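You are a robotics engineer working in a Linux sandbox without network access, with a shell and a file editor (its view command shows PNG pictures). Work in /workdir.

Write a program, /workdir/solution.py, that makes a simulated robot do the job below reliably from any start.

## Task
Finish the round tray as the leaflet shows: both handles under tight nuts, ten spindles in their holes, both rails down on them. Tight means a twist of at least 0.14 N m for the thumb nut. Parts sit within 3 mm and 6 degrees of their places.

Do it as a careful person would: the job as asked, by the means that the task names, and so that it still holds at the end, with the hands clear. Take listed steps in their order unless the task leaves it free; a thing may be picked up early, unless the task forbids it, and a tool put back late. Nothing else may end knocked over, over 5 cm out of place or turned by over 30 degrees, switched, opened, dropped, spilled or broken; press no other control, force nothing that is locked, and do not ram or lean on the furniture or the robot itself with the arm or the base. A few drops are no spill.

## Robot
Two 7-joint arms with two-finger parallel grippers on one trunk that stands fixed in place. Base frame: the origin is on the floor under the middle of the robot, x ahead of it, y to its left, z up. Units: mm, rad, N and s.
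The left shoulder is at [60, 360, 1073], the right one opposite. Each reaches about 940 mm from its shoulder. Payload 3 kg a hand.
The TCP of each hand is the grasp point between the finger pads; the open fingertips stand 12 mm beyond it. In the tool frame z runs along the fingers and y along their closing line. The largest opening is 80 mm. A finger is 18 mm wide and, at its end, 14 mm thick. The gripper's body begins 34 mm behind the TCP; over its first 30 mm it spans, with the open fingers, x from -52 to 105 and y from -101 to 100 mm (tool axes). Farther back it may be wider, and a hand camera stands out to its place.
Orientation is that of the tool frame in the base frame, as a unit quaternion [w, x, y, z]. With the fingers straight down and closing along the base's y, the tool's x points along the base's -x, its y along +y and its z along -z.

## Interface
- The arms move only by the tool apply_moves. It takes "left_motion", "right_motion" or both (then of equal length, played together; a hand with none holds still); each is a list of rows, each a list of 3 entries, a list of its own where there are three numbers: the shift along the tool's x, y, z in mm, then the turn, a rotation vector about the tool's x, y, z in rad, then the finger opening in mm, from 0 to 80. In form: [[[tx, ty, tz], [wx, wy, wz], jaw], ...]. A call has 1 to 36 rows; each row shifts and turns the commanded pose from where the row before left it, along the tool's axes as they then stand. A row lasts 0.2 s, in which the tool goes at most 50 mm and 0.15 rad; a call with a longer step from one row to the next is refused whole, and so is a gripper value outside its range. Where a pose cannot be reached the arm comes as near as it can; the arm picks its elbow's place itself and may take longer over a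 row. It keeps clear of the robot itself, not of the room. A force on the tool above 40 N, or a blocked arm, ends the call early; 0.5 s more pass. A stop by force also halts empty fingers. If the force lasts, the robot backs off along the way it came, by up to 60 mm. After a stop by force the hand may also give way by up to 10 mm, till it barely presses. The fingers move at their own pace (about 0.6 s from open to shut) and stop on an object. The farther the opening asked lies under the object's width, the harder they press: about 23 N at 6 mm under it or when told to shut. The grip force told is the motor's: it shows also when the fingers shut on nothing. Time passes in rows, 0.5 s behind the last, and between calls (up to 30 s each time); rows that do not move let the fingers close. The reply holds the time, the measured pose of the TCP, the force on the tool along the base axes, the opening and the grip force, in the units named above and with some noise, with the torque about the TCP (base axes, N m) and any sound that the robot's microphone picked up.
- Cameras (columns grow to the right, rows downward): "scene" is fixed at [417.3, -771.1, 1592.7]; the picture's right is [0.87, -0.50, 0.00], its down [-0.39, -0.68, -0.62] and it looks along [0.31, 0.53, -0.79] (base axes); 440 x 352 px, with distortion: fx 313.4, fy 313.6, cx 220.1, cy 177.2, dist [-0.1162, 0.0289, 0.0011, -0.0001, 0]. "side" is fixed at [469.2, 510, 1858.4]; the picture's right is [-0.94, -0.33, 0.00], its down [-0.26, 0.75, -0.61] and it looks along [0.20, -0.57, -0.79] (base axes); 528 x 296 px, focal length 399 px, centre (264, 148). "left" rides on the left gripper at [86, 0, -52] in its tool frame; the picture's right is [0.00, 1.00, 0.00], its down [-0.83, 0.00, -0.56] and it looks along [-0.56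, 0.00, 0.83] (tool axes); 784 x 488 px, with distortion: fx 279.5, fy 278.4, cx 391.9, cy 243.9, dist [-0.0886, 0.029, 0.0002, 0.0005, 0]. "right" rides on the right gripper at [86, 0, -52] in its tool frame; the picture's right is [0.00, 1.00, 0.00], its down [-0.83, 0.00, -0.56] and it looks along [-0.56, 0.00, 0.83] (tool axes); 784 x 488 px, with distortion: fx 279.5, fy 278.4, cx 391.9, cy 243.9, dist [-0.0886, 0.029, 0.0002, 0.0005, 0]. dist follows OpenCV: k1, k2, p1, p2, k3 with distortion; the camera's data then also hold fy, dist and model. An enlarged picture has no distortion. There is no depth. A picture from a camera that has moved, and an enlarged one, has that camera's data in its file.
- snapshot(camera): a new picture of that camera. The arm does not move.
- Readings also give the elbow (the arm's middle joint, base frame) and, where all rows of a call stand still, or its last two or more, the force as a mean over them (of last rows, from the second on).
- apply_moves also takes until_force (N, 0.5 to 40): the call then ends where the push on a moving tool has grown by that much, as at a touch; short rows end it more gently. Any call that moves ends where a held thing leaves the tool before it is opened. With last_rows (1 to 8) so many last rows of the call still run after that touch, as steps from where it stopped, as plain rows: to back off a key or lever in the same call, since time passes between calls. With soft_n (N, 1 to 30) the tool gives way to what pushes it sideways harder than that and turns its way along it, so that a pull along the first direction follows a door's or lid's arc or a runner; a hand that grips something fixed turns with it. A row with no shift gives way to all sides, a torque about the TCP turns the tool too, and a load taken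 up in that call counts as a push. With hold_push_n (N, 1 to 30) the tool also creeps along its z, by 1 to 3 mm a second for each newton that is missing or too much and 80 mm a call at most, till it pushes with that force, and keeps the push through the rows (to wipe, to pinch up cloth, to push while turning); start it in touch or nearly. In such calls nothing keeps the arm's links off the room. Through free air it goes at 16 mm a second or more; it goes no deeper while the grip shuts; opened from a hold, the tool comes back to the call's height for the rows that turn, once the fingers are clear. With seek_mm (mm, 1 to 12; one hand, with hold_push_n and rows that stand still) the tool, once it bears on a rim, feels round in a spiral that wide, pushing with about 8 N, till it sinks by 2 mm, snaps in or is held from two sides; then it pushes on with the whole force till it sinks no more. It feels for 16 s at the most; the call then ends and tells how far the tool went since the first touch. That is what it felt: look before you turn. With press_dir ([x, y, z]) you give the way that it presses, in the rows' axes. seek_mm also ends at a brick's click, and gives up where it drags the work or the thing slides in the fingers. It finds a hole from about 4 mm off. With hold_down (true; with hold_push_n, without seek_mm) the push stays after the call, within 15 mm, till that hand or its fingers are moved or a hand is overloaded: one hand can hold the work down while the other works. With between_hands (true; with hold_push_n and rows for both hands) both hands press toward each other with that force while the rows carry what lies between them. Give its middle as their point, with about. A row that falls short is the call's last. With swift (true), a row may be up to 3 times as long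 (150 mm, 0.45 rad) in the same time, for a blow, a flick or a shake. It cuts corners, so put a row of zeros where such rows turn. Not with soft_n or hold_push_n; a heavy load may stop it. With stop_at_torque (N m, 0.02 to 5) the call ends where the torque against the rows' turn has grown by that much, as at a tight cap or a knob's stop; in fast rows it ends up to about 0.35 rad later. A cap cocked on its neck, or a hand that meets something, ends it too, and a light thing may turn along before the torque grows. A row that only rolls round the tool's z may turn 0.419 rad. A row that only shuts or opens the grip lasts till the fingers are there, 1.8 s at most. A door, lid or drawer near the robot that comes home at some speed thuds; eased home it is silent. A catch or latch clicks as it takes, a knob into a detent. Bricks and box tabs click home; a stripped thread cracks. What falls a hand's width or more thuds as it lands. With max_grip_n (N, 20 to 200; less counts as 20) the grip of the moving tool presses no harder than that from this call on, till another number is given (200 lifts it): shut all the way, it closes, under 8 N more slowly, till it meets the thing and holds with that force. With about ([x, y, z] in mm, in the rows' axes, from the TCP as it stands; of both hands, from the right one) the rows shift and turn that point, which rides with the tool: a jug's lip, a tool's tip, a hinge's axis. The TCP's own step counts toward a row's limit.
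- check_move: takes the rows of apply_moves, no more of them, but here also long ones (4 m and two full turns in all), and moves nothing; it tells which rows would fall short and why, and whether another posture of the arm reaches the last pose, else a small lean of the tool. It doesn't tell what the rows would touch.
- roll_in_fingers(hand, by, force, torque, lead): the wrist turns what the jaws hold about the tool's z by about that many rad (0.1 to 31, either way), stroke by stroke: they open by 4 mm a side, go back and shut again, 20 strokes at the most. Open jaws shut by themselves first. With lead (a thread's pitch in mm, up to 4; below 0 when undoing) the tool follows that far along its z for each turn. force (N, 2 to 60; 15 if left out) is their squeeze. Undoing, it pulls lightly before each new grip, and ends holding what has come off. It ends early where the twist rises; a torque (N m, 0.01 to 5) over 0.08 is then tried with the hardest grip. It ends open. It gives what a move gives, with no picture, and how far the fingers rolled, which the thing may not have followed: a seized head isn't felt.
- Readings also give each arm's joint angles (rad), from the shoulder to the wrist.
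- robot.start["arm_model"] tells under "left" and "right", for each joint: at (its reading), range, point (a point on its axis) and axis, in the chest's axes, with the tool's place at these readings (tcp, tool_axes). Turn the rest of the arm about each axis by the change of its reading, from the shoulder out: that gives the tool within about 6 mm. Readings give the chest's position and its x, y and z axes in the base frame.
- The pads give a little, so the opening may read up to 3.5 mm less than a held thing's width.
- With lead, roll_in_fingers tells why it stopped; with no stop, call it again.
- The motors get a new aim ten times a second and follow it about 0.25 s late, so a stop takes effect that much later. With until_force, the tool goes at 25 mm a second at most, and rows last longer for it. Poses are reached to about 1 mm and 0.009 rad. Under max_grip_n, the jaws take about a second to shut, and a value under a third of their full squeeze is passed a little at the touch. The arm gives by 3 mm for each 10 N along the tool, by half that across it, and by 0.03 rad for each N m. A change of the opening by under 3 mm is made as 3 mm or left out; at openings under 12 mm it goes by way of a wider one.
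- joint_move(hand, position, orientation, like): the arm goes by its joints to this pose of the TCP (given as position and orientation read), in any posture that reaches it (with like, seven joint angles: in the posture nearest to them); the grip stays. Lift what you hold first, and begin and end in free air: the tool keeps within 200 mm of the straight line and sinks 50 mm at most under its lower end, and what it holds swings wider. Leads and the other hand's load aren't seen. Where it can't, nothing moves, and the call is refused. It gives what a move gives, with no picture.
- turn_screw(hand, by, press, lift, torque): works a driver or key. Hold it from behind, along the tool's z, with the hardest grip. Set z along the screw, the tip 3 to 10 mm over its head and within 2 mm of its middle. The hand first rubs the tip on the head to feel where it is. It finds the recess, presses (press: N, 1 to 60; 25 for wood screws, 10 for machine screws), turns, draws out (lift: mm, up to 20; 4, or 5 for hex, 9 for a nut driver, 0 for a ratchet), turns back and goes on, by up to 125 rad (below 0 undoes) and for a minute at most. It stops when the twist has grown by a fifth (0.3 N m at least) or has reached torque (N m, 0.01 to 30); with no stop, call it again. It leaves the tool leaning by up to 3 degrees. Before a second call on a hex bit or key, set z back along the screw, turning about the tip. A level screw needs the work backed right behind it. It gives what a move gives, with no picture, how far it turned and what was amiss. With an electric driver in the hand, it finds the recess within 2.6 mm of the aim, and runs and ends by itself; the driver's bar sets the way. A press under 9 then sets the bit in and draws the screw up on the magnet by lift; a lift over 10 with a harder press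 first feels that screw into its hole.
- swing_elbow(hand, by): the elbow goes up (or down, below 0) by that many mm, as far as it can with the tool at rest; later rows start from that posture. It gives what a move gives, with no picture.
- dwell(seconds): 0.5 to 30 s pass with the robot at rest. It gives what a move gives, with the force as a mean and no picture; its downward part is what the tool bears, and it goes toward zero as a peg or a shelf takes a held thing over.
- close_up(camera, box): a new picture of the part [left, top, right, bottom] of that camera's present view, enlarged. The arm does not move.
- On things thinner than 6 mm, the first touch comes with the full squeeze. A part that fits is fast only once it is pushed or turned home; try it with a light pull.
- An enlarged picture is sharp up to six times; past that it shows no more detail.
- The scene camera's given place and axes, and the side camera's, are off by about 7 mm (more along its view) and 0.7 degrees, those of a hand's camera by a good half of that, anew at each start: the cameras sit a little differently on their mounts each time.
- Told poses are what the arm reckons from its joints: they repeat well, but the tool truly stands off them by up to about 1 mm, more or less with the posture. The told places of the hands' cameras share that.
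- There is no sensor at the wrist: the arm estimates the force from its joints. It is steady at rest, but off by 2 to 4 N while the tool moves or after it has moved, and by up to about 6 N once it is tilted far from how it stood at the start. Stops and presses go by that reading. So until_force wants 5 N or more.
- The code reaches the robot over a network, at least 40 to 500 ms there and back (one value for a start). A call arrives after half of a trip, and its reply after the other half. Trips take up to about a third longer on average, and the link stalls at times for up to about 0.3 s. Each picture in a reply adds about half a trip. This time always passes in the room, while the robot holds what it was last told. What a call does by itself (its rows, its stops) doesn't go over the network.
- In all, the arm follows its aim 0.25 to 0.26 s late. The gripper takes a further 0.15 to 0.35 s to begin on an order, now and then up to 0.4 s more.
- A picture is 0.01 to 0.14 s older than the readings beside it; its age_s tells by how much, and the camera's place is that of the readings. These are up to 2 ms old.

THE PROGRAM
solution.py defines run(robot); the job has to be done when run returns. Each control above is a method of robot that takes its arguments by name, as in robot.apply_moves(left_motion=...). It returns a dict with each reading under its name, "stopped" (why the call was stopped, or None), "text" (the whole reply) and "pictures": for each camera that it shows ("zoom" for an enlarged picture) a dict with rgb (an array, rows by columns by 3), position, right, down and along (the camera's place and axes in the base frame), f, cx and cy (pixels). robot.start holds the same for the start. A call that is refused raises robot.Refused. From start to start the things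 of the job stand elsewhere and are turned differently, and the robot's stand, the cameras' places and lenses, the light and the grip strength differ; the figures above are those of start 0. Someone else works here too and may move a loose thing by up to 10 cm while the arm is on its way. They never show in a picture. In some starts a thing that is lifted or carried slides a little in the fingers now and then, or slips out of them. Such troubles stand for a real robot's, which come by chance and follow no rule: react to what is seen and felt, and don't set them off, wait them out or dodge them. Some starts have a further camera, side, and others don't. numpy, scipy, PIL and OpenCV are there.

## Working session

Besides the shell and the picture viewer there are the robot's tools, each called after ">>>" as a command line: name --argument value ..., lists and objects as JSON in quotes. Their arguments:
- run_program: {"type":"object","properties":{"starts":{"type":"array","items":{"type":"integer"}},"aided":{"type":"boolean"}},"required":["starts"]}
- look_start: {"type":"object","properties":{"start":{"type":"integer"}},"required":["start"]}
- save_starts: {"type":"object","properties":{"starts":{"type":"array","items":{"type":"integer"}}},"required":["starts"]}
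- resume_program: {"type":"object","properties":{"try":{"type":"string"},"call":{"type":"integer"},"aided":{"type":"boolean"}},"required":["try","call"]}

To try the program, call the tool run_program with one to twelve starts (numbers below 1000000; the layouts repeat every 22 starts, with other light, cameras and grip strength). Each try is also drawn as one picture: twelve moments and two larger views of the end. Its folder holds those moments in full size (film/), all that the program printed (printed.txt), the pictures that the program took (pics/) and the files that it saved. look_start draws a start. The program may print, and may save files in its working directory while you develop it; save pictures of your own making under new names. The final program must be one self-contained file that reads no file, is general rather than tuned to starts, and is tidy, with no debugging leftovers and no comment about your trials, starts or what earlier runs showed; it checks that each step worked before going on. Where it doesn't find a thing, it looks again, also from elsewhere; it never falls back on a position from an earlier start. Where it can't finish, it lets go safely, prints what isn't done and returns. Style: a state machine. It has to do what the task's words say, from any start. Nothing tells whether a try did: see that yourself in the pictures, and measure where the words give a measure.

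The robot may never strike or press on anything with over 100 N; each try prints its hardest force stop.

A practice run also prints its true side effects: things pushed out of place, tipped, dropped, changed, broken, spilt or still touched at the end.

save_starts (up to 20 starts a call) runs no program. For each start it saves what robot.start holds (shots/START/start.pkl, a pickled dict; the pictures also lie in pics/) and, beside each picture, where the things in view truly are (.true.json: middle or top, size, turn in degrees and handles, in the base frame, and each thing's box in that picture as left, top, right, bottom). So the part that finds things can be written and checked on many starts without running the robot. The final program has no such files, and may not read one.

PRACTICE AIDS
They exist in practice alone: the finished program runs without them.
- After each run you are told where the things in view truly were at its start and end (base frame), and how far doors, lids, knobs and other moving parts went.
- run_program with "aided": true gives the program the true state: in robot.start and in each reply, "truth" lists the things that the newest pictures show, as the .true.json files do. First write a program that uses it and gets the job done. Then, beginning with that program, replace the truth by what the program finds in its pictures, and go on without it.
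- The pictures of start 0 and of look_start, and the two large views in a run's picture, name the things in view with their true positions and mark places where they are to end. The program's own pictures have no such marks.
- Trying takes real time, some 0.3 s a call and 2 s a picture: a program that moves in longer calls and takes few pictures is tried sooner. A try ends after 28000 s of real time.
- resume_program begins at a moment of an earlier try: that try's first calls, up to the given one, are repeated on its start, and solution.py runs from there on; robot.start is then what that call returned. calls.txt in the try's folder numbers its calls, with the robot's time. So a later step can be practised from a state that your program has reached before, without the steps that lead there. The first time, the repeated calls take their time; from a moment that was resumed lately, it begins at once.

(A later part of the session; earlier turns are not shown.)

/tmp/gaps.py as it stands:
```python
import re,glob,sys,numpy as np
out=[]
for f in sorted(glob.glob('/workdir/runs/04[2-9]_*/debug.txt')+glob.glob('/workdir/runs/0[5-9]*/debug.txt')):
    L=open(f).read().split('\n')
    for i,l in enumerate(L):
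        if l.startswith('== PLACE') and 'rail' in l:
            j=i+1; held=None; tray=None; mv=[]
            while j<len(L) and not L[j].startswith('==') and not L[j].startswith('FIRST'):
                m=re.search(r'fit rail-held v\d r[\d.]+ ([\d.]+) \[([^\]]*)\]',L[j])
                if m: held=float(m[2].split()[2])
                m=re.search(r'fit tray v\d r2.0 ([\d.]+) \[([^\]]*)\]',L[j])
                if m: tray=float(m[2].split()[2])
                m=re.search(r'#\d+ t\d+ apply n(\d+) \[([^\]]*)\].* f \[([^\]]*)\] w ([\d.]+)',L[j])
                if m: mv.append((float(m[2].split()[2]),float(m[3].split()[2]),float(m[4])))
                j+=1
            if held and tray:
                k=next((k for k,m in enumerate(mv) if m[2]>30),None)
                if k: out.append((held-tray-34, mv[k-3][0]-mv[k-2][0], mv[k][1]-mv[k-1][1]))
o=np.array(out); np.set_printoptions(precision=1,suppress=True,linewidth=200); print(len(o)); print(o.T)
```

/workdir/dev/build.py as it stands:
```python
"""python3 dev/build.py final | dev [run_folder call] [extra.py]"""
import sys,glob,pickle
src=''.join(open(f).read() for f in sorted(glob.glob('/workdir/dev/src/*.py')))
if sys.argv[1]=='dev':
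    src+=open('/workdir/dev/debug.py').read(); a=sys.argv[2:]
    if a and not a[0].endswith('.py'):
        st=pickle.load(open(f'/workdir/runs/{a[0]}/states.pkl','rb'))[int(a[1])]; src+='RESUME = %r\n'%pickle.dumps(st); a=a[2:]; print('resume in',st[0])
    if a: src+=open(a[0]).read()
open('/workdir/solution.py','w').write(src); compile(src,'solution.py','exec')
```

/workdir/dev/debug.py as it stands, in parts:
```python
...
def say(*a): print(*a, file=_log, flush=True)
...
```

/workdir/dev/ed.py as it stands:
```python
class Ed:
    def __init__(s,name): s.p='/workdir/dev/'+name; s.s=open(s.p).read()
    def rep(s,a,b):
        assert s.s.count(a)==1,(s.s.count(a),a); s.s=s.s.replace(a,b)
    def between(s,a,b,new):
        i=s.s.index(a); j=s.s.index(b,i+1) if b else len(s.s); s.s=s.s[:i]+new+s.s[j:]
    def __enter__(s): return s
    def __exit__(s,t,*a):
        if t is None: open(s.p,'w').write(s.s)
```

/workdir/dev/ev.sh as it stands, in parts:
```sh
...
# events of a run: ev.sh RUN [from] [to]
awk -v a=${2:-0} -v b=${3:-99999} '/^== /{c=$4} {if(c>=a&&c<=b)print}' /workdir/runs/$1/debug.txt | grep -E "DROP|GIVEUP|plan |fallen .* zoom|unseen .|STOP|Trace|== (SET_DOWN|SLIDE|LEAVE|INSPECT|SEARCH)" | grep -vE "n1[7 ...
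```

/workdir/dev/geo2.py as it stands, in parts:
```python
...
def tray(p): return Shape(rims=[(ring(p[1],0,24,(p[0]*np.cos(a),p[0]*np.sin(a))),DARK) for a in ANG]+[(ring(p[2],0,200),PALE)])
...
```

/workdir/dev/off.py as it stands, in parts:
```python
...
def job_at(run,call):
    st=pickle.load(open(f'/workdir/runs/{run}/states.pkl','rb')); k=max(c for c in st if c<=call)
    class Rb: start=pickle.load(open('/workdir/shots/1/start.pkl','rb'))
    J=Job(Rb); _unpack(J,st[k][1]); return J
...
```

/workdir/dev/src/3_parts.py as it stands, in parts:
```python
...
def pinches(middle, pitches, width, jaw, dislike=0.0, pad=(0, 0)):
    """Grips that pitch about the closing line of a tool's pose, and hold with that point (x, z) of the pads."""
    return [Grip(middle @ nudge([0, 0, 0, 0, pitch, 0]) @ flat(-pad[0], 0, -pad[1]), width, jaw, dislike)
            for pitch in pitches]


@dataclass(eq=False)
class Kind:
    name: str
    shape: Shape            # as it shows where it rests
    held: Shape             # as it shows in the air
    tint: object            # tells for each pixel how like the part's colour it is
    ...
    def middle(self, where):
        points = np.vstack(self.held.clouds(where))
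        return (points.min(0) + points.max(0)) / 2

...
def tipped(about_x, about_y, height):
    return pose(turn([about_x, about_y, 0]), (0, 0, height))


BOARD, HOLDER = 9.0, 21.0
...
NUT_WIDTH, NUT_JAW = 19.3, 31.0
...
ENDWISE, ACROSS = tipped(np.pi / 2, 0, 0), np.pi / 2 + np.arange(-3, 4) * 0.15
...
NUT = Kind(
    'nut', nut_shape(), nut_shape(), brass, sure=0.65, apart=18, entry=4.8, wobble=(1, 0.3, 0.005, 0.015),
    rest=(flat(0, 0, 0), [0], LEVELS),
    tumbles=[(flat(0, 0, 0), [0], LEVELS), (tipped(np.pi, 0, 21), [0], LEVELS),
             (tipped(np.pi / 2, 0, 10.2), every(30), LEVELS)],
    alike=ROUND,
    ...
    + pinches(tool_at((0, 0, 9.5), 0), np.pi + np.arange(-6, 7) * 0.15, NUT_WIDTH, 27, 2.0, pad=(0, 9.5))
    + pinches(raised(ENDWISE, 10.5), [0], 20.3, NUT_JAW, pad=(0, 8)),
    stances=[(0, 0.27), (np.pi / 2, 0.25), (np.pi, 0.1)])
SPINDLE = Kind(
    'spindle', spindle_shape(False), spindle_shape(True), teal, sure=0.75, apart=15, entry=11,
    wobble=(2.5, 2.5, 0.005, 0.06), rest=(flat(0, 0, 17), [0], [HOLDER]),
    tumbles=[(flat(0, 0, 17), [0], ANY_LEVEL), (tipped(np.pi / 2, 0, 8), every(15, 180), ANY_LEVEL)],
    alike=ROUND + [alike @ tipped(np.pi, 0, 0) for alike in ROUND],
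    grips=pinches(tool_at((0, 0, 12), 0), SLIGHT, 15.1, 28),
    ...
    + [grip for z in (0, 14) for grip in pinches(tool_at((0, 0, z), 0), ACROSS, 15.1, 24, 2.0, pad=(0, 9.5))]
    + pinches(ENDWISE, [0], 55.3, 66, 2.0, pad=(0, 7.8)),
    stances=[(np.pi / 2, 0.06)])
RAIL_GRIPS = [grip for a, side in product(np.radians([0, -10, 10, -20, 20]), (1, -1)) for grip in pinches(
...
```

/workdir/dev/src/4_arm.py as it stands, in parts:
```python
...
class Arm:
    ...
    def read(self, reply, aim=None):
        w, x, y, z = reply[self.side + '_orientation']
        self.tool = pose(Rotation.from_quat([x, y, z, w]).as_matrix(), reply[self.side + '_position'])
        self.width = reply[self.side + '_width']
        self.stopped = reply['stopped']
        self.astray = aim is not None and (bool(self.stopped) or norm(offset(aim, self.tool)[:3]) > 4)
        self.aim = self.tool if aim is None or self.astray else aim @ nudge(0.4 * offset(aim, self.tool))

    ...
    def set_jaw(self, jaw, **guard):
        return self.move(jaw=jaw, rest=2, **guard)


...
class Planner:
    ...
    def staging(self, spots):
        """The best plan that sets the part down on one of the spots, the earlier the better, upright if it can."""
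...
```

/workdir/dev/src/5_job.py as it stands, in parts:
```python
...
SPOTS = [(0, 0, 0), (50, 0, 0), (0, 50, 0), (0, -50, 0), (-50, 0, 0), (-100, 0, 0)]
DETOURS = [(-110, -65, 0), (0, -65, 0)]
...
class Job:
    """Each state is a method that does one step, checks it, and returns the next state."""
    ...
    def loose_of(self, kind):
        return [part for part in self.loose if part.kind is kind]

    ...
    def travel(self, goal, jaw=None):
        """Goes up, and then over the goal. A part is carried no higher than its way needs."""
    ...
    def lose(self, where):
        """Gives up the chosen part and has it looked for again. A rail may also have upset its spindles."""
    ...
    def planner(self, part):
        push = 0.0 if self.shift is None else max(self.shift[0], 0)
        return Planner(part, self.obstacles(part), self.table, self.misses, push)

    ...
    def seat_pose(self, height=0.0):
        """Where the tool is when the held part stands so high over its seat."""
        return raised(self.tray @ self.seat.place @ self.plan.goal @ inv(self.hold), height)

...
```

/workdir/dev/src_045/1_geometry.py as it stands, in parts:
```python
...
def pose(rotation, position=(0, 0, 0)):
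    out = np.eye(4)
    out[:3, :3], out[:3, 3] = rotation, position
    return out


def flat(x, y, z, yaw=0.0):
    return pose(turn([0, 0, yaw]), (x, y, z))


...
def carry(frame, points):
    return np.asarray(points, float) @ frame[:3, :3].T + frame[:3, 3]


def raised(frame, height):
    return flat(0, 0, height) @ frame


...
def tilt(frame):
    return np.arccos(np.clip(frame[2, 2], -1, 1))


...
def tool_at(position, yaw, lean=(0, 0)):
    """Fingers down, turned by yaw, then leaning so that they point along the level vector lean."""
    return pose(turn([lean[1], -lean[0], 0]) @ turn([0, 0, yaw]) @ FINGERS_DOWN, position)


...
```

```bash
cd /workdir/dev; python3 - <<'E'
exec(open('/workdir/dev/ed.py').read())
with Ed('src/3_parts.py') as e:
    e.rep('''            for pitch in pitches]

''','''            for pitch in pitches]


def flush(middle, width, jaw, depth):
    """Grips with either edge of the pads, for a part that has come to rest against something."""
    return [grip for side in (5.5, -5.5) for grip in pinches(middle, [0], width, jaw, 3.0, pad=(side, depth))]

''')
    e.rep('''    + pinches(raised(ENDWISE, 10.5), [0], 20.3, NUT_JAW, pad=(0, 8)),
''','''    + pinches(raised(ENDWISE, 10.5), [0], 20.3, NUT_JAW, pad=(0, 8)) + flush(raised(ENDWISE, 10.5), 20.3, 28, 9.5)
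    + flush(tool_at((0, 0, 14), 0), NUT_WIDTH, 27, 9.5) + flush(tipped(0, 0, 9.5), NUT_WIDTH, 27, 9.5),
''')
    e.rep('''    + pinches(ENDWISE, [0], 55.3, 66, 2.0, pad=(0, 7.8)),
''','''    + pinches(ENDWISE, [0], 55.3, 66, 2.0, pad=(0, 7.8)) + flush(ENDWISE, 55.3, 64, 9.5),
''')
E
cd ..; cat > /tmp/d2.py <<'E'
exec(open('/workdir/dev/off.py').read())
for run,call in (('048_start29',672),('048_start31',693),('048_start33',696),('048_start36',364),('048_start47',600),('048_start48',600)):
    J=job_at(run,call); t0=J.tray.copy(); parts=J.loose_of(NUT)
    for p in parts:
        out=[]
        for d in [None]+DETOURS:
            J.tray=t0 if d is None else flat(*(J.home[:3,3]+d-t0[:3,3])*(1,1,0))@t0
            t=time.time(); pl=J.planner(p).staging(carry(J.tray,SPOTS[::-1])); out.append('%.1f (%.0fs)'%(pl.cost,time.time()-t))
        print(run,NUT.middle(p.pose).round(),'tilt %.0f'%np.degrees(tilt(p.pose)),p.pose[:2,2],'rim %.0f'%(norm(NUT.middle(p.pose)[:2]-t0[:2,3])-160),out)
E
python3 /tmp/d2.py
```

```text
048_start29 [742. -84. 731.] tilt 180 [-0. -0.] rim 40 ['35.5 (4s)', '34.8 (3s)', '35.2 (3s)']
048_start31 [660. -90. 730.] tilt 90 [ 0.25 -0.97] rim 6 ['inf (1s)', '17.9 (1s)', '17.5 (1s)']
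048_start33 [ 738. -117.  730.] tilt 90 [0.74 0.67] rim -5 ['inf (1s)', '16.6 (1s)', '18.0 (1s)']
048_start36 [717. -77. 731.] tilt 180 [0. 0.] rim 23 ['inf (4s)', '35.5 (3s)', '35.5 (3s)']
048_start47 [ 767. -103.  731.] tilt 90 [-1.    0.07] rim 25 ['inf (1s)', 'inf (1s)', 'inf (1s)']
048_start47 [ 742. -116.  732.] tilt 90 [ 0.9  -0.45] rim 3 ['inf (0s)', 'inf (0s)', 'inf (0s)']
048_start48 [ 848. -174.  730.] tilt 90 [-1.    0.09] rim 24 ['inf (0s)', '10.3 (0s)', 'inf (0s)']
048_start48 [719. -91. 731.] tilt 90 [ 0.7  -0.71] rim 17 ['inf (1s)', 'inf (1s)', 'inf (1s)']
```

```bash
cd /workdir; cat > /tmp/x13.py <<'E'
PH = dict(todo=None, rng=np.random.default_rng(int(time.time() * 1000) % 1000003))
_place = Job.place
def place(self):
    arm, rng, name = self.arm, PH['rng'], self.seat.name
    if PH['todo'] is None: PH['todo'] = list(rng.choice([s.name for s in self.seats if s.kind is SPINDLE], 4, replace=False))
    if name not in PH['todo'] or abs(self.part.at[2] - self.table - HOLDER - 17) > 4: return _place(self)
    PH['todo'].remove(name); self.seat.tries = 0
    mv, calls = arm.move, []
    arm.move = lambda *goals, **k: (calls.append(goals), True)[1]
    self.travel(self.seat_pose()); del arm.move
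    up, path = calls[0][0], calls[-1]; f = rng.uniform(-0.7, 1.0); jaw = self.plan.grip.jaw + 10
    if f < 0 and len(calls) > 1: mv(raised(arm.aim, (up - arm.aim)[2, 3] * (1 + f)), step=18); arm.set_jaw(jaw)
    else:
        if len(calls) > 1: mv(up, step=18)
        k = max(int(f * 0.8 * len(path)), 0)
        if k > 0: mv(*path[:k])
        mv(*path[k:k + 2], jaw=jaw, rest=2)
    at = arm.tool[:3, 3]
    say('DROP', name, '%.2f' % f, at.round())
    return self.lose(at)
Job.place = place
def HOOK(job, state):
    if _n['calls'] > 2600: say('GIVEUP'); return None
    return state
E
python3 dev/build.py final; python3 dev/lint.py | grep -v never; python3 dev/build.py dev /tmp/x13.py
```

```text
unused {'run'}
unknown attrs set()
long lines []
```

>>> run_program --starts '[30,34,35,37,38,39,40,41]' --aided true

```text
start 30: the program ran to its end; ended at 2060 s after 1044 calls; force stops 0; side effects: none; picture: runs/050_start30/film.png
truly, at the start (base frame, mm): rose tray board middle [768.0, -271.0, 747.0], turned -92.0 degrees; spindle middle [866.0, 98.0, 758.0], turned -87.0 degrees; spindle middle [869.0, 34.0, 758.0], turned -87.0 degrees; spindle middle [872.0, -31.0, 758.0], turned -87.0 degrees; spindle middle [811.0, 96.0, 758.0], turned -87.0 degrees; spindle middle [814.0, 31.0, 758.0], turned -87.0 degrees; spindle middle [817.0, -34.0, 758.0], turned -87.0 degrees; spindle middle [756.0, 93.0, 758.0], turned -87.0 degrees; spindle middle [759.0, 28.0, 758.0], turned -87.0 degrees; spindle middle [762.0, -37.0, 758.0], turned -87.0 degrees; spindle middle [701.0, 91.0, 758.0], turned -87.0 degrees; curved rail middle [779.0, -500.0, 736.0], turned -1.0 degrees; bow handle middle [777.0, -608.0, 748.0], turned -91.0 degrees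; curved rail middle [778.0, -552.0, 736.0], turned -1.0 degrees; bow handle middle [777.0, -653.0, 748.0], turned -91.0 degrees; thumb nut middle [648.0, 98.0, 739.0], turned 3.0 degrees
truly, at the end (base frame, mm): rose tray board middle [747.0, -260.0, 747.0], turned -91.0 degrees; spindle middle [880.0, -313.0, 777.0], turned 151.0 degrees; spindle middle [890.0, -263.0, 777.0], turned 162.0 degrees; spindle middle [858.0, -171.0, 777.0], turned -107.0 degrees; spindle middle [882.0, -214.0, 777.0], turned -121.0 degrees; spindle middle [604.0, -257.0, 777.0], turned 166.0 degrees; spindle middle [639.0, -166.0, 777.0], turned -89.0 degrees; spindle middle [611.0, -306.0, 777.0], turned -77.0 degrees; spindle middle [854.0, -355.0, 777.0], turned 152.0 degrees; spindle middle [635.0, -350.0, 777.0], turned 44.0 degrees; spindle middle [614.0, -208.0, 777.0], turned -76.0 degrees; curved rail middle [871.0, -263.0, 801.0], turned -91.0 degrees; bow handle middle [749.0, -139.0, 779.0], turned 89.0 degrees; curved rail middle [622.0, -257.0, 801.0], turned 89.0 degrees; bow handle middle [745.0, -382.0, 779.0], turned -91.0 degrees; thumb nut middle [802.0, -384.0, 773.0], turned -36.0 degrees
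The tray is finished.

start 34: the program ran to its end; ended at 2352 s after 1171 calls; force stops 0; side effects: gt spindle5 on the floor; picture: runs/050_start34/film.png
truly, at the start (base frame, mm): rose tray board middle [762.0, -266.0, 747.0], turned -85.0 degrees; spindle middle [870.0, 100.0, 758.0], turned -90.0 degrees; spindle middle [870.0, 35.0, 758.0], turned -90.0 degrees; spindle middle [870.0, -30.0, 758.0], turned -90.0 degrees; spindle middle [815.0, 100.0, 758.0], turned -90.0 degrees; spindle middle [815.0, 35.0, 758.0], turned -90.0 degrees; spindle middle [815.0, -30.0, 758.0], turned -90.0 degrees; spindle middle [760.0, 100.0, 758.0], turned -90.0 degrees; spindle middle [760.0, 35.0, 758.0], turned -90.0 degrees; spindle middle [760.0, -30.0, 758.0], turned -90.0 degrees; spindle middle [705.0, 100.0, 758.0], turned -90.0 degrees; curved rail middle [741.0, -502.0, 736.0], turned 2.0 degrees; bow handle middle [744.0, -609.0, 748.0], turned -88.0 degrees; curved rail middle [743.0, -554.0, 736.0], turned 2.0 degrees; bow handle middle [745.0, -654.0, 748.0], turned -88.0 degrees; thumb nut middle [652.0, 110.0, 739.0], turned 0.0 degrees
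truly, at the end (base frame, mm): rose tray board middle [750.0, -336.0, 747.0], turned -89.0 degrees; spindle middle [885.0, -383.0, 777.0], turned 135.0 degrees; spindle middle [893.0, -334.0, 777.0], turned 174.0 degrees; spindle middle [859.0, -242.0, 777.0], turned -114.0 degrees; spindle middle [884.0, -285.0, 777.0], turned 150.0 degrees; spindle middle [607.0, -337.0, 777.0], turned 150.0 degrees; spindle middle [361.0, -277.0, 8.0], turned -155.0 degrees; spindle middle [640.0, -245.0, 777.0], turned -105.0 degrees; spindle middle [861.0, -426.0, 777.0], turned 148.0 degrees; spindle middle [616.0, -386.0, 777.0], turned 117.0 degrees; spindle middle [615.0, -288.0, 777.0], turned -121.0 degrees; curved rail middle [874.0, -334.0, 801.0], turned -89.0 degrees; bow handle middle [749.0, -214.0, 779.0], turned 90.0 degrees; curved rail middle [743.0, -554.0, 736.0], turned 2.0 degrees; bow handle middle [752.0, -457.0, 779.0], turned -90.0 degrees; thumb nut middle [810.0, -457.0, 773.0], turned -41.0 degrees
Not done: near spindle 5, near rail.

start 35: the program ran to its end; ended at 2204 s after 1135 calls; force stops 0; side effects: none; picture: runs/050_start35/film.png
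truly, at the start (base frame, mm): rose tray board middle [770.0, -271.0, 747.0], turned -91.0 degrees; spindle middle [871.0, 90.0, 758.0], turned -95.0 degrees; spindle middle [866.0, 26.0, 758.0], turned -95.0 degrees; spindle middle [860.0, -39.0, 758.0], turned -95.0 degrees; spindle middle [816.0, 95.0, 758.0], turned -95.0 degrees; spindle middle [811.0, 31.0, 758.0], turned -95.0 degrees; spindle middle [805.0, -34.0, 758.0], turned -95.0 degrees; spindle middle [762.0, 100.0, 758.0], turned -95.0 degrees; spindle middle [756.0, 35.0, 758.0], turned -95.0 degrees; spindle middle [750.0, -29.0, 758.0], turned -95.0 degrees; spindle middle [707.0, 105.0, 758.0], turned -95.0 degrees; curved rail middle [777.0, -497.0, 736.0], turned 1.0 degrees; bow handle middle [779.0, -604.0, 748.0], turned -89.0 degrees; curved rail middle [778.0, -549.0, 736.0], turned 1.0 degrees; bow handle middle [780.0, -649.0, 748.0], turned -89.0 degrees; thumb nut middle [655.0, 120.0, 739.0], turned -5.0 degrees
truly, at the end (base frame, mm): rose tray board middle [743.0, -261.0, 747.0], turned -94.0 degrees; spindle middle [873.0, -319.0, 777.0], turned 129.0 degrees; spindle middle [885.0, -271.0, 777.0], turned 169.0 degrees; spindle middle [858.0, -177.0, 777.0], turned -78.0 degrees; spindle middle [880.0, -221.0, 777.0], turned 144.0 degrees; spindle middle [628.0, -345.0, 777.0], turned 138.0 degrees; spindle middle [612.0, -203.0, 777.0], turned -51.0 degrees; spindle middle [640.0, -162.0, 777.0], turned -126.0 degrees; spindle middle [845.0, -360.0, 777.0], turned -171.0 degrees; spindle middle [606.0, -300.0, 777.0], turned -146.0 degrees; spindle middle [600.0, -251.0, 777.0], turned -112.0 degrees; curved rail middle [867.0, -270.0, 801.0], turned -94.0 degrees; bow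 handle middle [752.0, -139.0, 779.0], turned 85.0 degrees; curved rail middle [619.0, -252.0, 801.0], turned 86.0 degrees; bow handle middle [735.0, -382.0, 779.0], turned -94.0 degrees; thumb nut middle [792.0, -386.0, 773.0], turned -50.0 degrees
The tray is finished.

start 37: the program ran to its end; ended at 2124 s after 1047 calls; force stops 0; side effects: none; picture: runs/050_start37/film.png
truly, at the start (base frame, mm): rose tray board middle [765.0, -274.0, 747.0], turned -91.0 degrees; spindle middle [870.0, 100.0, 758.0], turned -90.0 degrees; spindle middle [870.0, 35.0, 758.0], turned -90.0 degrees; spindle middle [870.0, -30.0, 758.0], turned -90.0 degrees; spindle middle [815.0, 100.0, 758.0], turned -90.0 degrees; spindle middle [815.0, 35.0, 758.0], turned -90.0 degrees; spindle middle [815.0, -30.0, 758.0], turned -90.0 degrees; spindle middle [760.0, 100.0, 758.0], turned -90.0 degrees; spindle middle [760.0, 35.0, 758.0], turned -90.0 degrees; spindle middle [760.0, -30.0, 758.0], turned -90.0 degrees; spindle middle [705.0, 100.0, 758.0], turned -90.0 degrees; curved rail middle [765.0, -501.0, 736.0], turned 1.0 degrees; bow handle middle [767.0, -609.0, 748.0], turned -89.0 degrees; curved rail middle [766.0, -553.0, 736.0], turned 1.0 degrees; bow handle middle [768.0, -654.0, 748.0], turned -89.0 degrees; thumb nut middle [652.0, 110.0, 739.0], turned 0.0 degrees
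truly, at the end (base frame, mm): rose tray board middle [751.0, -267.0, 747.0], turned -95.0 degrees; spindle middle [853.0, -367.0, 777.0], turned 145.0 degrees; spindle middle [881.0, -327.0, 777.0], turned 133.0 degrees; spindle middle [893.0, -279.0, 777.0], turned -123.0 degrees; spindle middle [868.0, -184.0, 777.0], turned 159.0 degrees; spindle middle [634.0, -350.0, 777.0], turned 132.0 degrees; spindle middle [650.0, -166.0, 777.0], turned -109.0 degrees; spindle middle [889.0, -229.0, 777.0], turned -123.0 degrees; spindle middle [613.0, -305.0, 777.0], turned -79.0 degrees; spindle middle [608.0, -255.0, 777.0], turned -112.0 degrees; spindle middle [621.0, -207.0, 777.0], turned -124.0 degrees; curved rail middle [875.0, -277.0, 801.0], turned -95.0 degrees; bow handle middle [761.0, -146.0, 779.0], turned 85.0 degrees; curved rail middle [627.0, -257.0, 801.0], turned 85.0 degrees; bow handle middle [742.0, -388.0, 779.0], turned -95.0 degrees; thumb nut middle [799.0, -393.0, 773.0], turned -46.0 degrees
The tray is finished.

start 38: the program ran to its end; ended at 2232 s after 1029 calls; force stops 0; side effects: none; picture: runs/050_start38/film.png
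truly, at the start (base frame, mm): rose tray board middle [751.0, -280.0, 747.0], turned -90.0 degrees; spindle middle [870.0, 100.0, 758.0], turned -90.0 degrees; spindle middle [870.0, 35.0, 758.0], turned -90.0 degrees; spindle middle [870.0, -30.0, 758.0], turned -90.0 degrees; spindle middle [815.0, 100.0, 758.0], turned -90.0 degrees; spindle middle [815.0, 35.0, 758.0], turned -90.0 degrees; spindle middle [815.0, -30.0, 758.0], turned -90.0 degrees; spindle middle [760.0, 100.0, 758.0], turned -90.0 degrees; spindle middle [760.0, 35.0, 758.0], turned -90.0 degrees; spindle middle [760.0, -30.0, 758.0], turned -90.0 degrees; spindle middle [705.0, 100.0, 758.0], turned -90.0 degrees; curved rail middle [767.0, -499.0, 736.0], turned -1.0 degrees; bow handle middle [766.0, -607.0, 748.0], turned -91.0 degrees; curved rail middle [767.0, -551.0, 736.0], turned -1.0 degrees; bow handle middle [765.0, -652.0, 748.0], turned -91.0 degrees; thumb nut middle [652.0, 110.0, 739.0], turned 0.0 degrees
truly, at the end (base frame, mm): rose tray board middle [739.0, -287.0, 747.0], turned -91.0 degrees; spindle middle [847.0, -381.0, 777.0], turned 126.0 degrees; spindle middle [882.0, -290.0, 777.0], turned 178.0 degrees; spindle middle [850.0, -197.0, 777.0], turned -123.0 degrees; spindle middle [874.0, -241.0, 777.0], turned 161.0 degrees; spindle middle [628.0, -376.0, 777.0], turned 165.0 degrees; spindle middle [605.0, -236.0, 777.0], turned -106.0 degrees; spindle middle [631.0, -193.0, 777.0], turned -105.0 degrees; spindle middle [872.0, -339.0, 777.0], turned -128.0 degrees; spindle middle [603.0, -333.0, 777.0], turned -46.0 degrees; spindle middle [596.0, -284.0, 777.0], turned -137.0 degrees; curved rail middle [864.0, -290.0, 801.0], turned -91.0 degrees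; bow handle middle [742.0, -166.0, 779.0], turned 88.0 degrees; curved rail middle [614.0, -284.0, 801.0], turned 89.0 degrees; bow handle middle [737.0, -408.0, 779.0], turned -91.0 degrees; thumb nut middle [794.0, -410.0, 773.0], turned -43.0 degrees
The tray is finished.

start 39: the program ran to its end; ended at 2198 s after 1046 calls; force stops 0; side effects: none; picture: runs/050_start39/film.png
truly, at the start (base frame, mm): rose tray board middle [745.0, -253.0, 747.0], turned -91.0 degrees; spindle middle [870.0, 100.0, 758.0], turned -90.0 degrees; spindle middle [870.0, 35.0, 758.0], turned -90.0 degrees; spindle middle [870.0, -30.0, 758.0], turned -90.0 degrees; spindle middle [815.0, 100.0, 758.0], turned -90.0 degrees; spindle middle [815.0, 35.0, 758.0], turned -90.0 degrees; spindle middle [815.0, -30.0, 758.0], turned -90.0 degrees; spindle middle [760.0, 100.0, 758.0], turned -90.0 degrees; spindle middle [760.0, 35.0, 758.0], turned -90.0 degrees; spindle middle [760.0, -30.0, 758.0], turned -90.0 degrees; spindle middle [705.0, 100.0, 758.0], turned -90.0 degrees; curved rail middle [766.0, -501.0, 736.0], turned -3.0 degrees; bow handle middle [760.0, -609.0, 748.0], turned -93.0 degrees; curved rail middle [763.0, -553.0, 736.0], turned -3.0 degrees; bow handle middle [758.0, -654.0, 748.0], turned -93.0 degrees; thumb nut middle [652.0, 110.0, 739.0], turned 0.0 degrees
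truly, at the end (base frame, mm): rose tray board middle [720.0, -246.0, 747.0], turned -93.0 degrees; spindle middle [824.0, -344.0, 777.0], turned 146.0 degrees; spindle middle [863.0, -254.0, 777.0], turned 146.0 degrees; spindle middle [835.0, -161.0, 777.0], turned -108.0 degrees; spindle middle [857.0, -205.0, 777.0], turned 146.0 degrees; spindle middle [606.0, -331.0, 777.0], turned 133.0 degrees; spindle middle [590.0, -189.0, 777.0], turned -108.0 degrees; spindle middle [617.0, -147.0, 777.0], turned -109.0 degrees; spindle middle [851.0, -303.0, 777.0], turned -169.0 degrees; spindle middle [584.0, -286.0, 777.0], turned -108.0 degrees; spindle middle [578.0, -237.0, 777.0], turned -134.0 degrees; curved rail middle [845.0, -254.0, 801.0], turned -94.0 degrees; bow handle middle [713.0, -367.0, 779.0], turned 86.0 degrees; curved rail middle [596.0, -238.0, 801.0], turned 87.0 degrees; bow handle middle [729.0, -125.0, 779.0], turned 86.0 degrees; thumb nut middle [771.0, -371.0, 773.0], turned -45.0 degrees
The tray is finished.

start 40: the program ran to its end; ended at 2454 s after 1158 calls; force stops 0; side effects: none; picture: runs/050_start40/film.png
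truly, at the start (base frame, mm): rose tray board middle [777.0, -262.0, 747.0], turned -90.0 degrees; spindle middle [867.0, 111.0, 758.0], turned -86.0 degrees; spindle middle [872.0, 46.0, 758.0], turned -86.0 degrees; spindle middle [877.0, -19.0, 758.0], turned -86.0 degrees; spindle middle [812.0, 107.0, 758.0], turned -86.0 degrees; spindle middle [817.0, 42.0, 758.0], turned -86.0 degrees; spindle middle [822.0, -23.0, 758.0], turned -86.0 degrees; spindle middle [757.0, 103.0, 758.0], turned -86.0 degrees; spindle middle [762.0, 38.0, 758.0], turned -86.0 degrees; spindle middle [767.0, -27.0, 758.0], turned -86.0 degrees; spindle middle [702.0, 98.0, 758.0], turned -86.0 degrees; curved rail middle [746.0, -510.0, 736.0], turned -7.0 degrees; bow handle middle [734.0, -617.0, 748.0], turned -97.0 degrees; curved rail middle [740.0, -562.0, 736.0], turned -7.0 degrees; bow handle middle [728.0, -662.0, 748.0], turned -97.0 degrees; thumb nut middle [649.0, 104.0, 739.0], turned 4.0 degrees
truly, at the end (base frame, mm): rose tray board middle [769.0, -272.0, 747.0], turned -91.0 degrees; spindle middle [903.0, -324.0, 777.0], turned 154.0 degrees; spindle middle [913.0, -275.0, 777.0], turned 153.0 degrees; spindle middle [904.0, -226.0, 777.0], turned -102.0 degrees; spindle middle [658.0, -363.0, 777.0], turned 48.0 degrees; spindle middle [634.0, -319.0, 777.0], turned 134.0 degrees; spindle middle [661.0, -179.0, 777.0], turned -102.0 degrees; spindle middle [880.0, -182.0, 777.0], turned -78.0 degrees; spindle middle [877.0, -366.0, 777.0], turned 159.0 degrees; spindle middle [626.0, -270.0, 777.0], turned -113.0 degrees; spindle middle [636.0, -221.0, 777.0], turned -110.0 degrees; curved rail middle [894.0, -274.0, 801.0], turned -91.0 degrees;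 bow handle middle [772.0, -151.0, 779.0], turned 89.0 degrees; curved rail middle [645.0, -270.0, 801.0], turned 89.0 degrees; bow handle middle [768.0, -394.0, 779.0], turned -90.0 degrees; thumb nut middle [825.0, -395.0, 773.0], turned -33.0 degrees
The tray is finished.

start 41: the program ran to its end; ended at 3046 s after 1365 calls; force stops 0; side effects: none; picture: runs/050_start41/film.png
truly, at the start (base frame, mm): rose tray board middle [765.0, -265.0, 747.0], turned -90.0 degrees; spindle middle [866.0, 118.0, 758.0], turned -83.0 degrees; spindle middle [874.0, 54.0, 758.0], turned -83.0 degrees; spindle middle [883.0, -11.0, 758.0], turned -83.0 degrees; spindle middle [811.0, 111.0, 758.0], turned -83.0 degrees; spindle middle [820.0, 47.0, 758.0], turned -83.0 degrees; spindle middle [828.0, -18.0, 758.0], turned -83.0 degrees; spindle middle [757.0, 104.0, 758.0], turned -83.0 degrees; spindle middle [765.0, 40.0, 758.0], turned -83.0 degrees; spindle middle [774.0, -25.0, 758.0], turned -83.0 degrees; spindle middle [702.0, 97.0, 758.0], turned -83.0 degrees; curved rail middle [792.0, -496.0, 736.0], turned -1.0 degrees; bow handle middle [791.0, -604.0, 748.0], turned -91.0 degrees; curved rail middle [792.0, -548.0, 736.0], turned -1.0 degrees; bow handle middle [791.0, -649.0, 748.0], turned -91.0 degrees; thumb nut middle [648.0, 100.0, 739.0], turned 7.0 degrees
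truly, at the end (base frame, mm): rose tray board middle [753.0, -336.0, 747.0], turned -89.0 degrees; spindle middle [889.0, -381.0, 777.0], turned 140.0 degrees; spindle middle [620.0, -388.0, 777.0], turned -25.0 degrees; spindle middle [850.0, -89.0, 728.0], turned -17.0 degrees; spindle middle [896.0, -332.0, 777.0], turned 157.0 degrees; spindle middle [610.0, -339.0, 777.0], turned 116.0 degrees; spindle middle [860.0, -241.0, 777.0], turned -98.0 degrees; spindle middle [886.0, -283.0, 777.0], turned -97.0 degrees; spindle middle [865.0, -425.0, 777.0], turned 162.0 degrees; spindle middle [641.0, -247.0, 777.0], turned -99.0 degrees; spindle middle [646.0, -430.0, 777.0], turned 138.0 degrees; curved rail middle [878.0, -332.0, 801.0], turned -89.0 degrees; bow handle middle [751.0, -215.0, 779.0], turned 91.0 degrees; curved rail middle [792.0, -548.0, 736.0], turned -1.0 degrees; bow handle middle [756.0, -457.0, 779.0], turned -88.0 degrees; thumb nut middle [814.0, -456.0, 773.0], turned -29.0 degrees
Not done: near spindle 2, near rail.
```

```bash
cd /workdir; grep -E "DROP|plan |zoom|loose|== (SET_DOWN|SLIDE|LEAVE|INSPECT)" runs/050_start41/debug.txt | sed -E "s/[hrn]\([^)]*\) ?//g; s/s\([0-9]+,-?[0-9]+,75[789]\) ?//g; s/\. +/ /g; s/ +/ /g; s/ cpu[0-9]+//" | grep -vE "plan (nut|handle)|cost 0\.[0-9]" | cut -c1-140 | uniq | tail -42; python3 /tmp/gaps.py | tail -6
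```

```text
 loose s(761,-92,728 t89)
DROP far spindle 4 0.10 [774 -51 863.]
 fallen spindle zoom 0.83 [840.8 -84.6 728.1] tilt 90
 fallen spindle zoom 0.79 [ 738.7 -113.3 728.1] tilt 90
 loose s(841,-85,728 t90) s(739,-113,728 t90)
== SLIDE_TRAY call 744 t1656 near spindle 1 try0
 loose s(841,-85,728 t90) s(739,-113,728 t90)
DROP near spindle 1 0.40 [616 -40 856.]
 fallen spindle zoom 0.83 [ 598.4 -141.8 728.3] tilt 89
 loose s(840,-85,728 t90) s(739,-113,728 t90) s(598,-142,728 t89)
 plan spindle cost 9.6 w15 [ 597 -132 738.] y1.75 [ 0.11 -0.61] -> near spindle 5 [ 635 -370 786.] y1.27 [0.29 0.92]
 plan spindle cost 3.6 w15 [705 43 769.] y3.66 [0.31 0.18] -> near spindle 2 [ 619 -219 788.] y1.53 [-0.02 -0.36]
== SLIDE_HOLDER call 867 t1910 near spindle 2 try1
DROP near spindle 2 0.26 [750 -29 862.]
 fallen spindle zoom 0.79 [780.4 -37.9 748.9] tilt 90
 fallen spindle zoom 0.78 [849.6 -90.9 727.7] tilt 90
 loose s(739,-113,728 t90) s(780,-38,749 t90) s(850,-91,728 t90)
 plan spindle cost 19.8 w55 [775 -40 758.] y0.42 [-0 0.] -> stage t90 [ 751 -279 777.] y1.57 [0 0.]
== SET_DOWN call 916 t2011 near spindle 2 try1
 fallen spindle zoom 0.82 [ 750.7 -287.8 768.3] tilt 90
 loose s(849,-91,728 t90) s(751,-288,768 t90)
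 plan spindle cost 8.2 w15 [ 739 -288 778.] y3.13 [ 0.78 -0.01] -> near spindle 3 [ 605 -276 787.] y1.27 [0.24 0.76]
 fallen spindle zoom 0.89 [ 738.9 -113 728.1] tilt 89
 loose s(850,-91,727 t90) s(739,-113,728 t89)
 loose s(850,-91,727 t90)
 fallen spindle zoom 0.79 [ 738.9 -113.1 728.3] tilt 91
 loose s(850,-91,727 t90) s(739,-113,728 t91)
== SLIDE_TRAY call 1050 t2322 near spindle 2 try2
 loose s(850,-91,727 t90) s(739,-113,728 t91)
 plan spindle cost 9.2 w15 [ 732 -106 737.] y2.34 [ 0.42 -0.43] -> near spindle 4 [ 507 -389 786.] y0.50 [0.84 0.46]
== SLIDE_TRAY call 1129 t2471 near spindle 2 try3
 loose s(850,-91,726 t90)
 loose s(850,-90,726 t90)
== SLIDE_TRAY call 1208 t2661 near spindle 2 try3
 loose s(850,-91,726 t90)
 loose s(850,-90,726 t90)
 loose s(850,-91,726 t90)
== SLIDE_TRAY call 1286 t2852 near spindle 2 try3
 loose s(850,-91,726 t90)
 loose s(850,-90,726 t90)
 loose s(850,-91,726 t90)
== LEAVE call 1364 t3040 near spindle 2 try3
[[-13.7   1.3   0.7   1.    0.6   0.7   1.1   0.9   1.1   0.9   0.4   0.6   0.9   0.8   1.    1.    1.    0.8   0.5   1.1   1.1   0.4   1.    0.3   1.7   0.9   0.4   0.8   1.8   1.4   0.7   0.8
    0.7   0.4   0.8   0.9   1.4   0.9   1.    0.3   1.3   1.8   1.2   0.7   0.2   1.5   1.    0.4   1.1]
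 [  1.1   0.3   0.9   1.2   1.1   1.1   1.1   1.1   0.2   1.    1.    0.9   1.1   0.3   1.2   0.7   1.3   0.9   1.6   1.1   0.9   1.    1.4   1.2   0.    1.4   1.9   1.1  -0.1   0.9   1.    0.9
    1.1   2.6   0.5   1.5   0.5   1.1   0.7   1.4  -0.3  -0.2   0.1   1.2   1.   -0.2   0.9   1.2   0.2]
 [  0.4   0.4   0.3   0.    0.1   0.4   0.4   0.3   0.4   0.3   0.4  -1.    0.6   0.2   0.2   0.4   0.3   0.4   0.4   0.4   0.4   0.4   0.4   0.5   0.3   0.4   0.3   0.4   0.4   0.3   0.5   0.4
    0.3   0.4   0.    0.4   0.4   0.4   0.3   0.3   0.7   0.6   0.4   0.4   0.2   0.5   0.1   0.4   0.5]]
```

```bash
cd /workdir; cp -r dev/src dev/src_051; python3 dev/build.py dev
```

```text
(no output)
```

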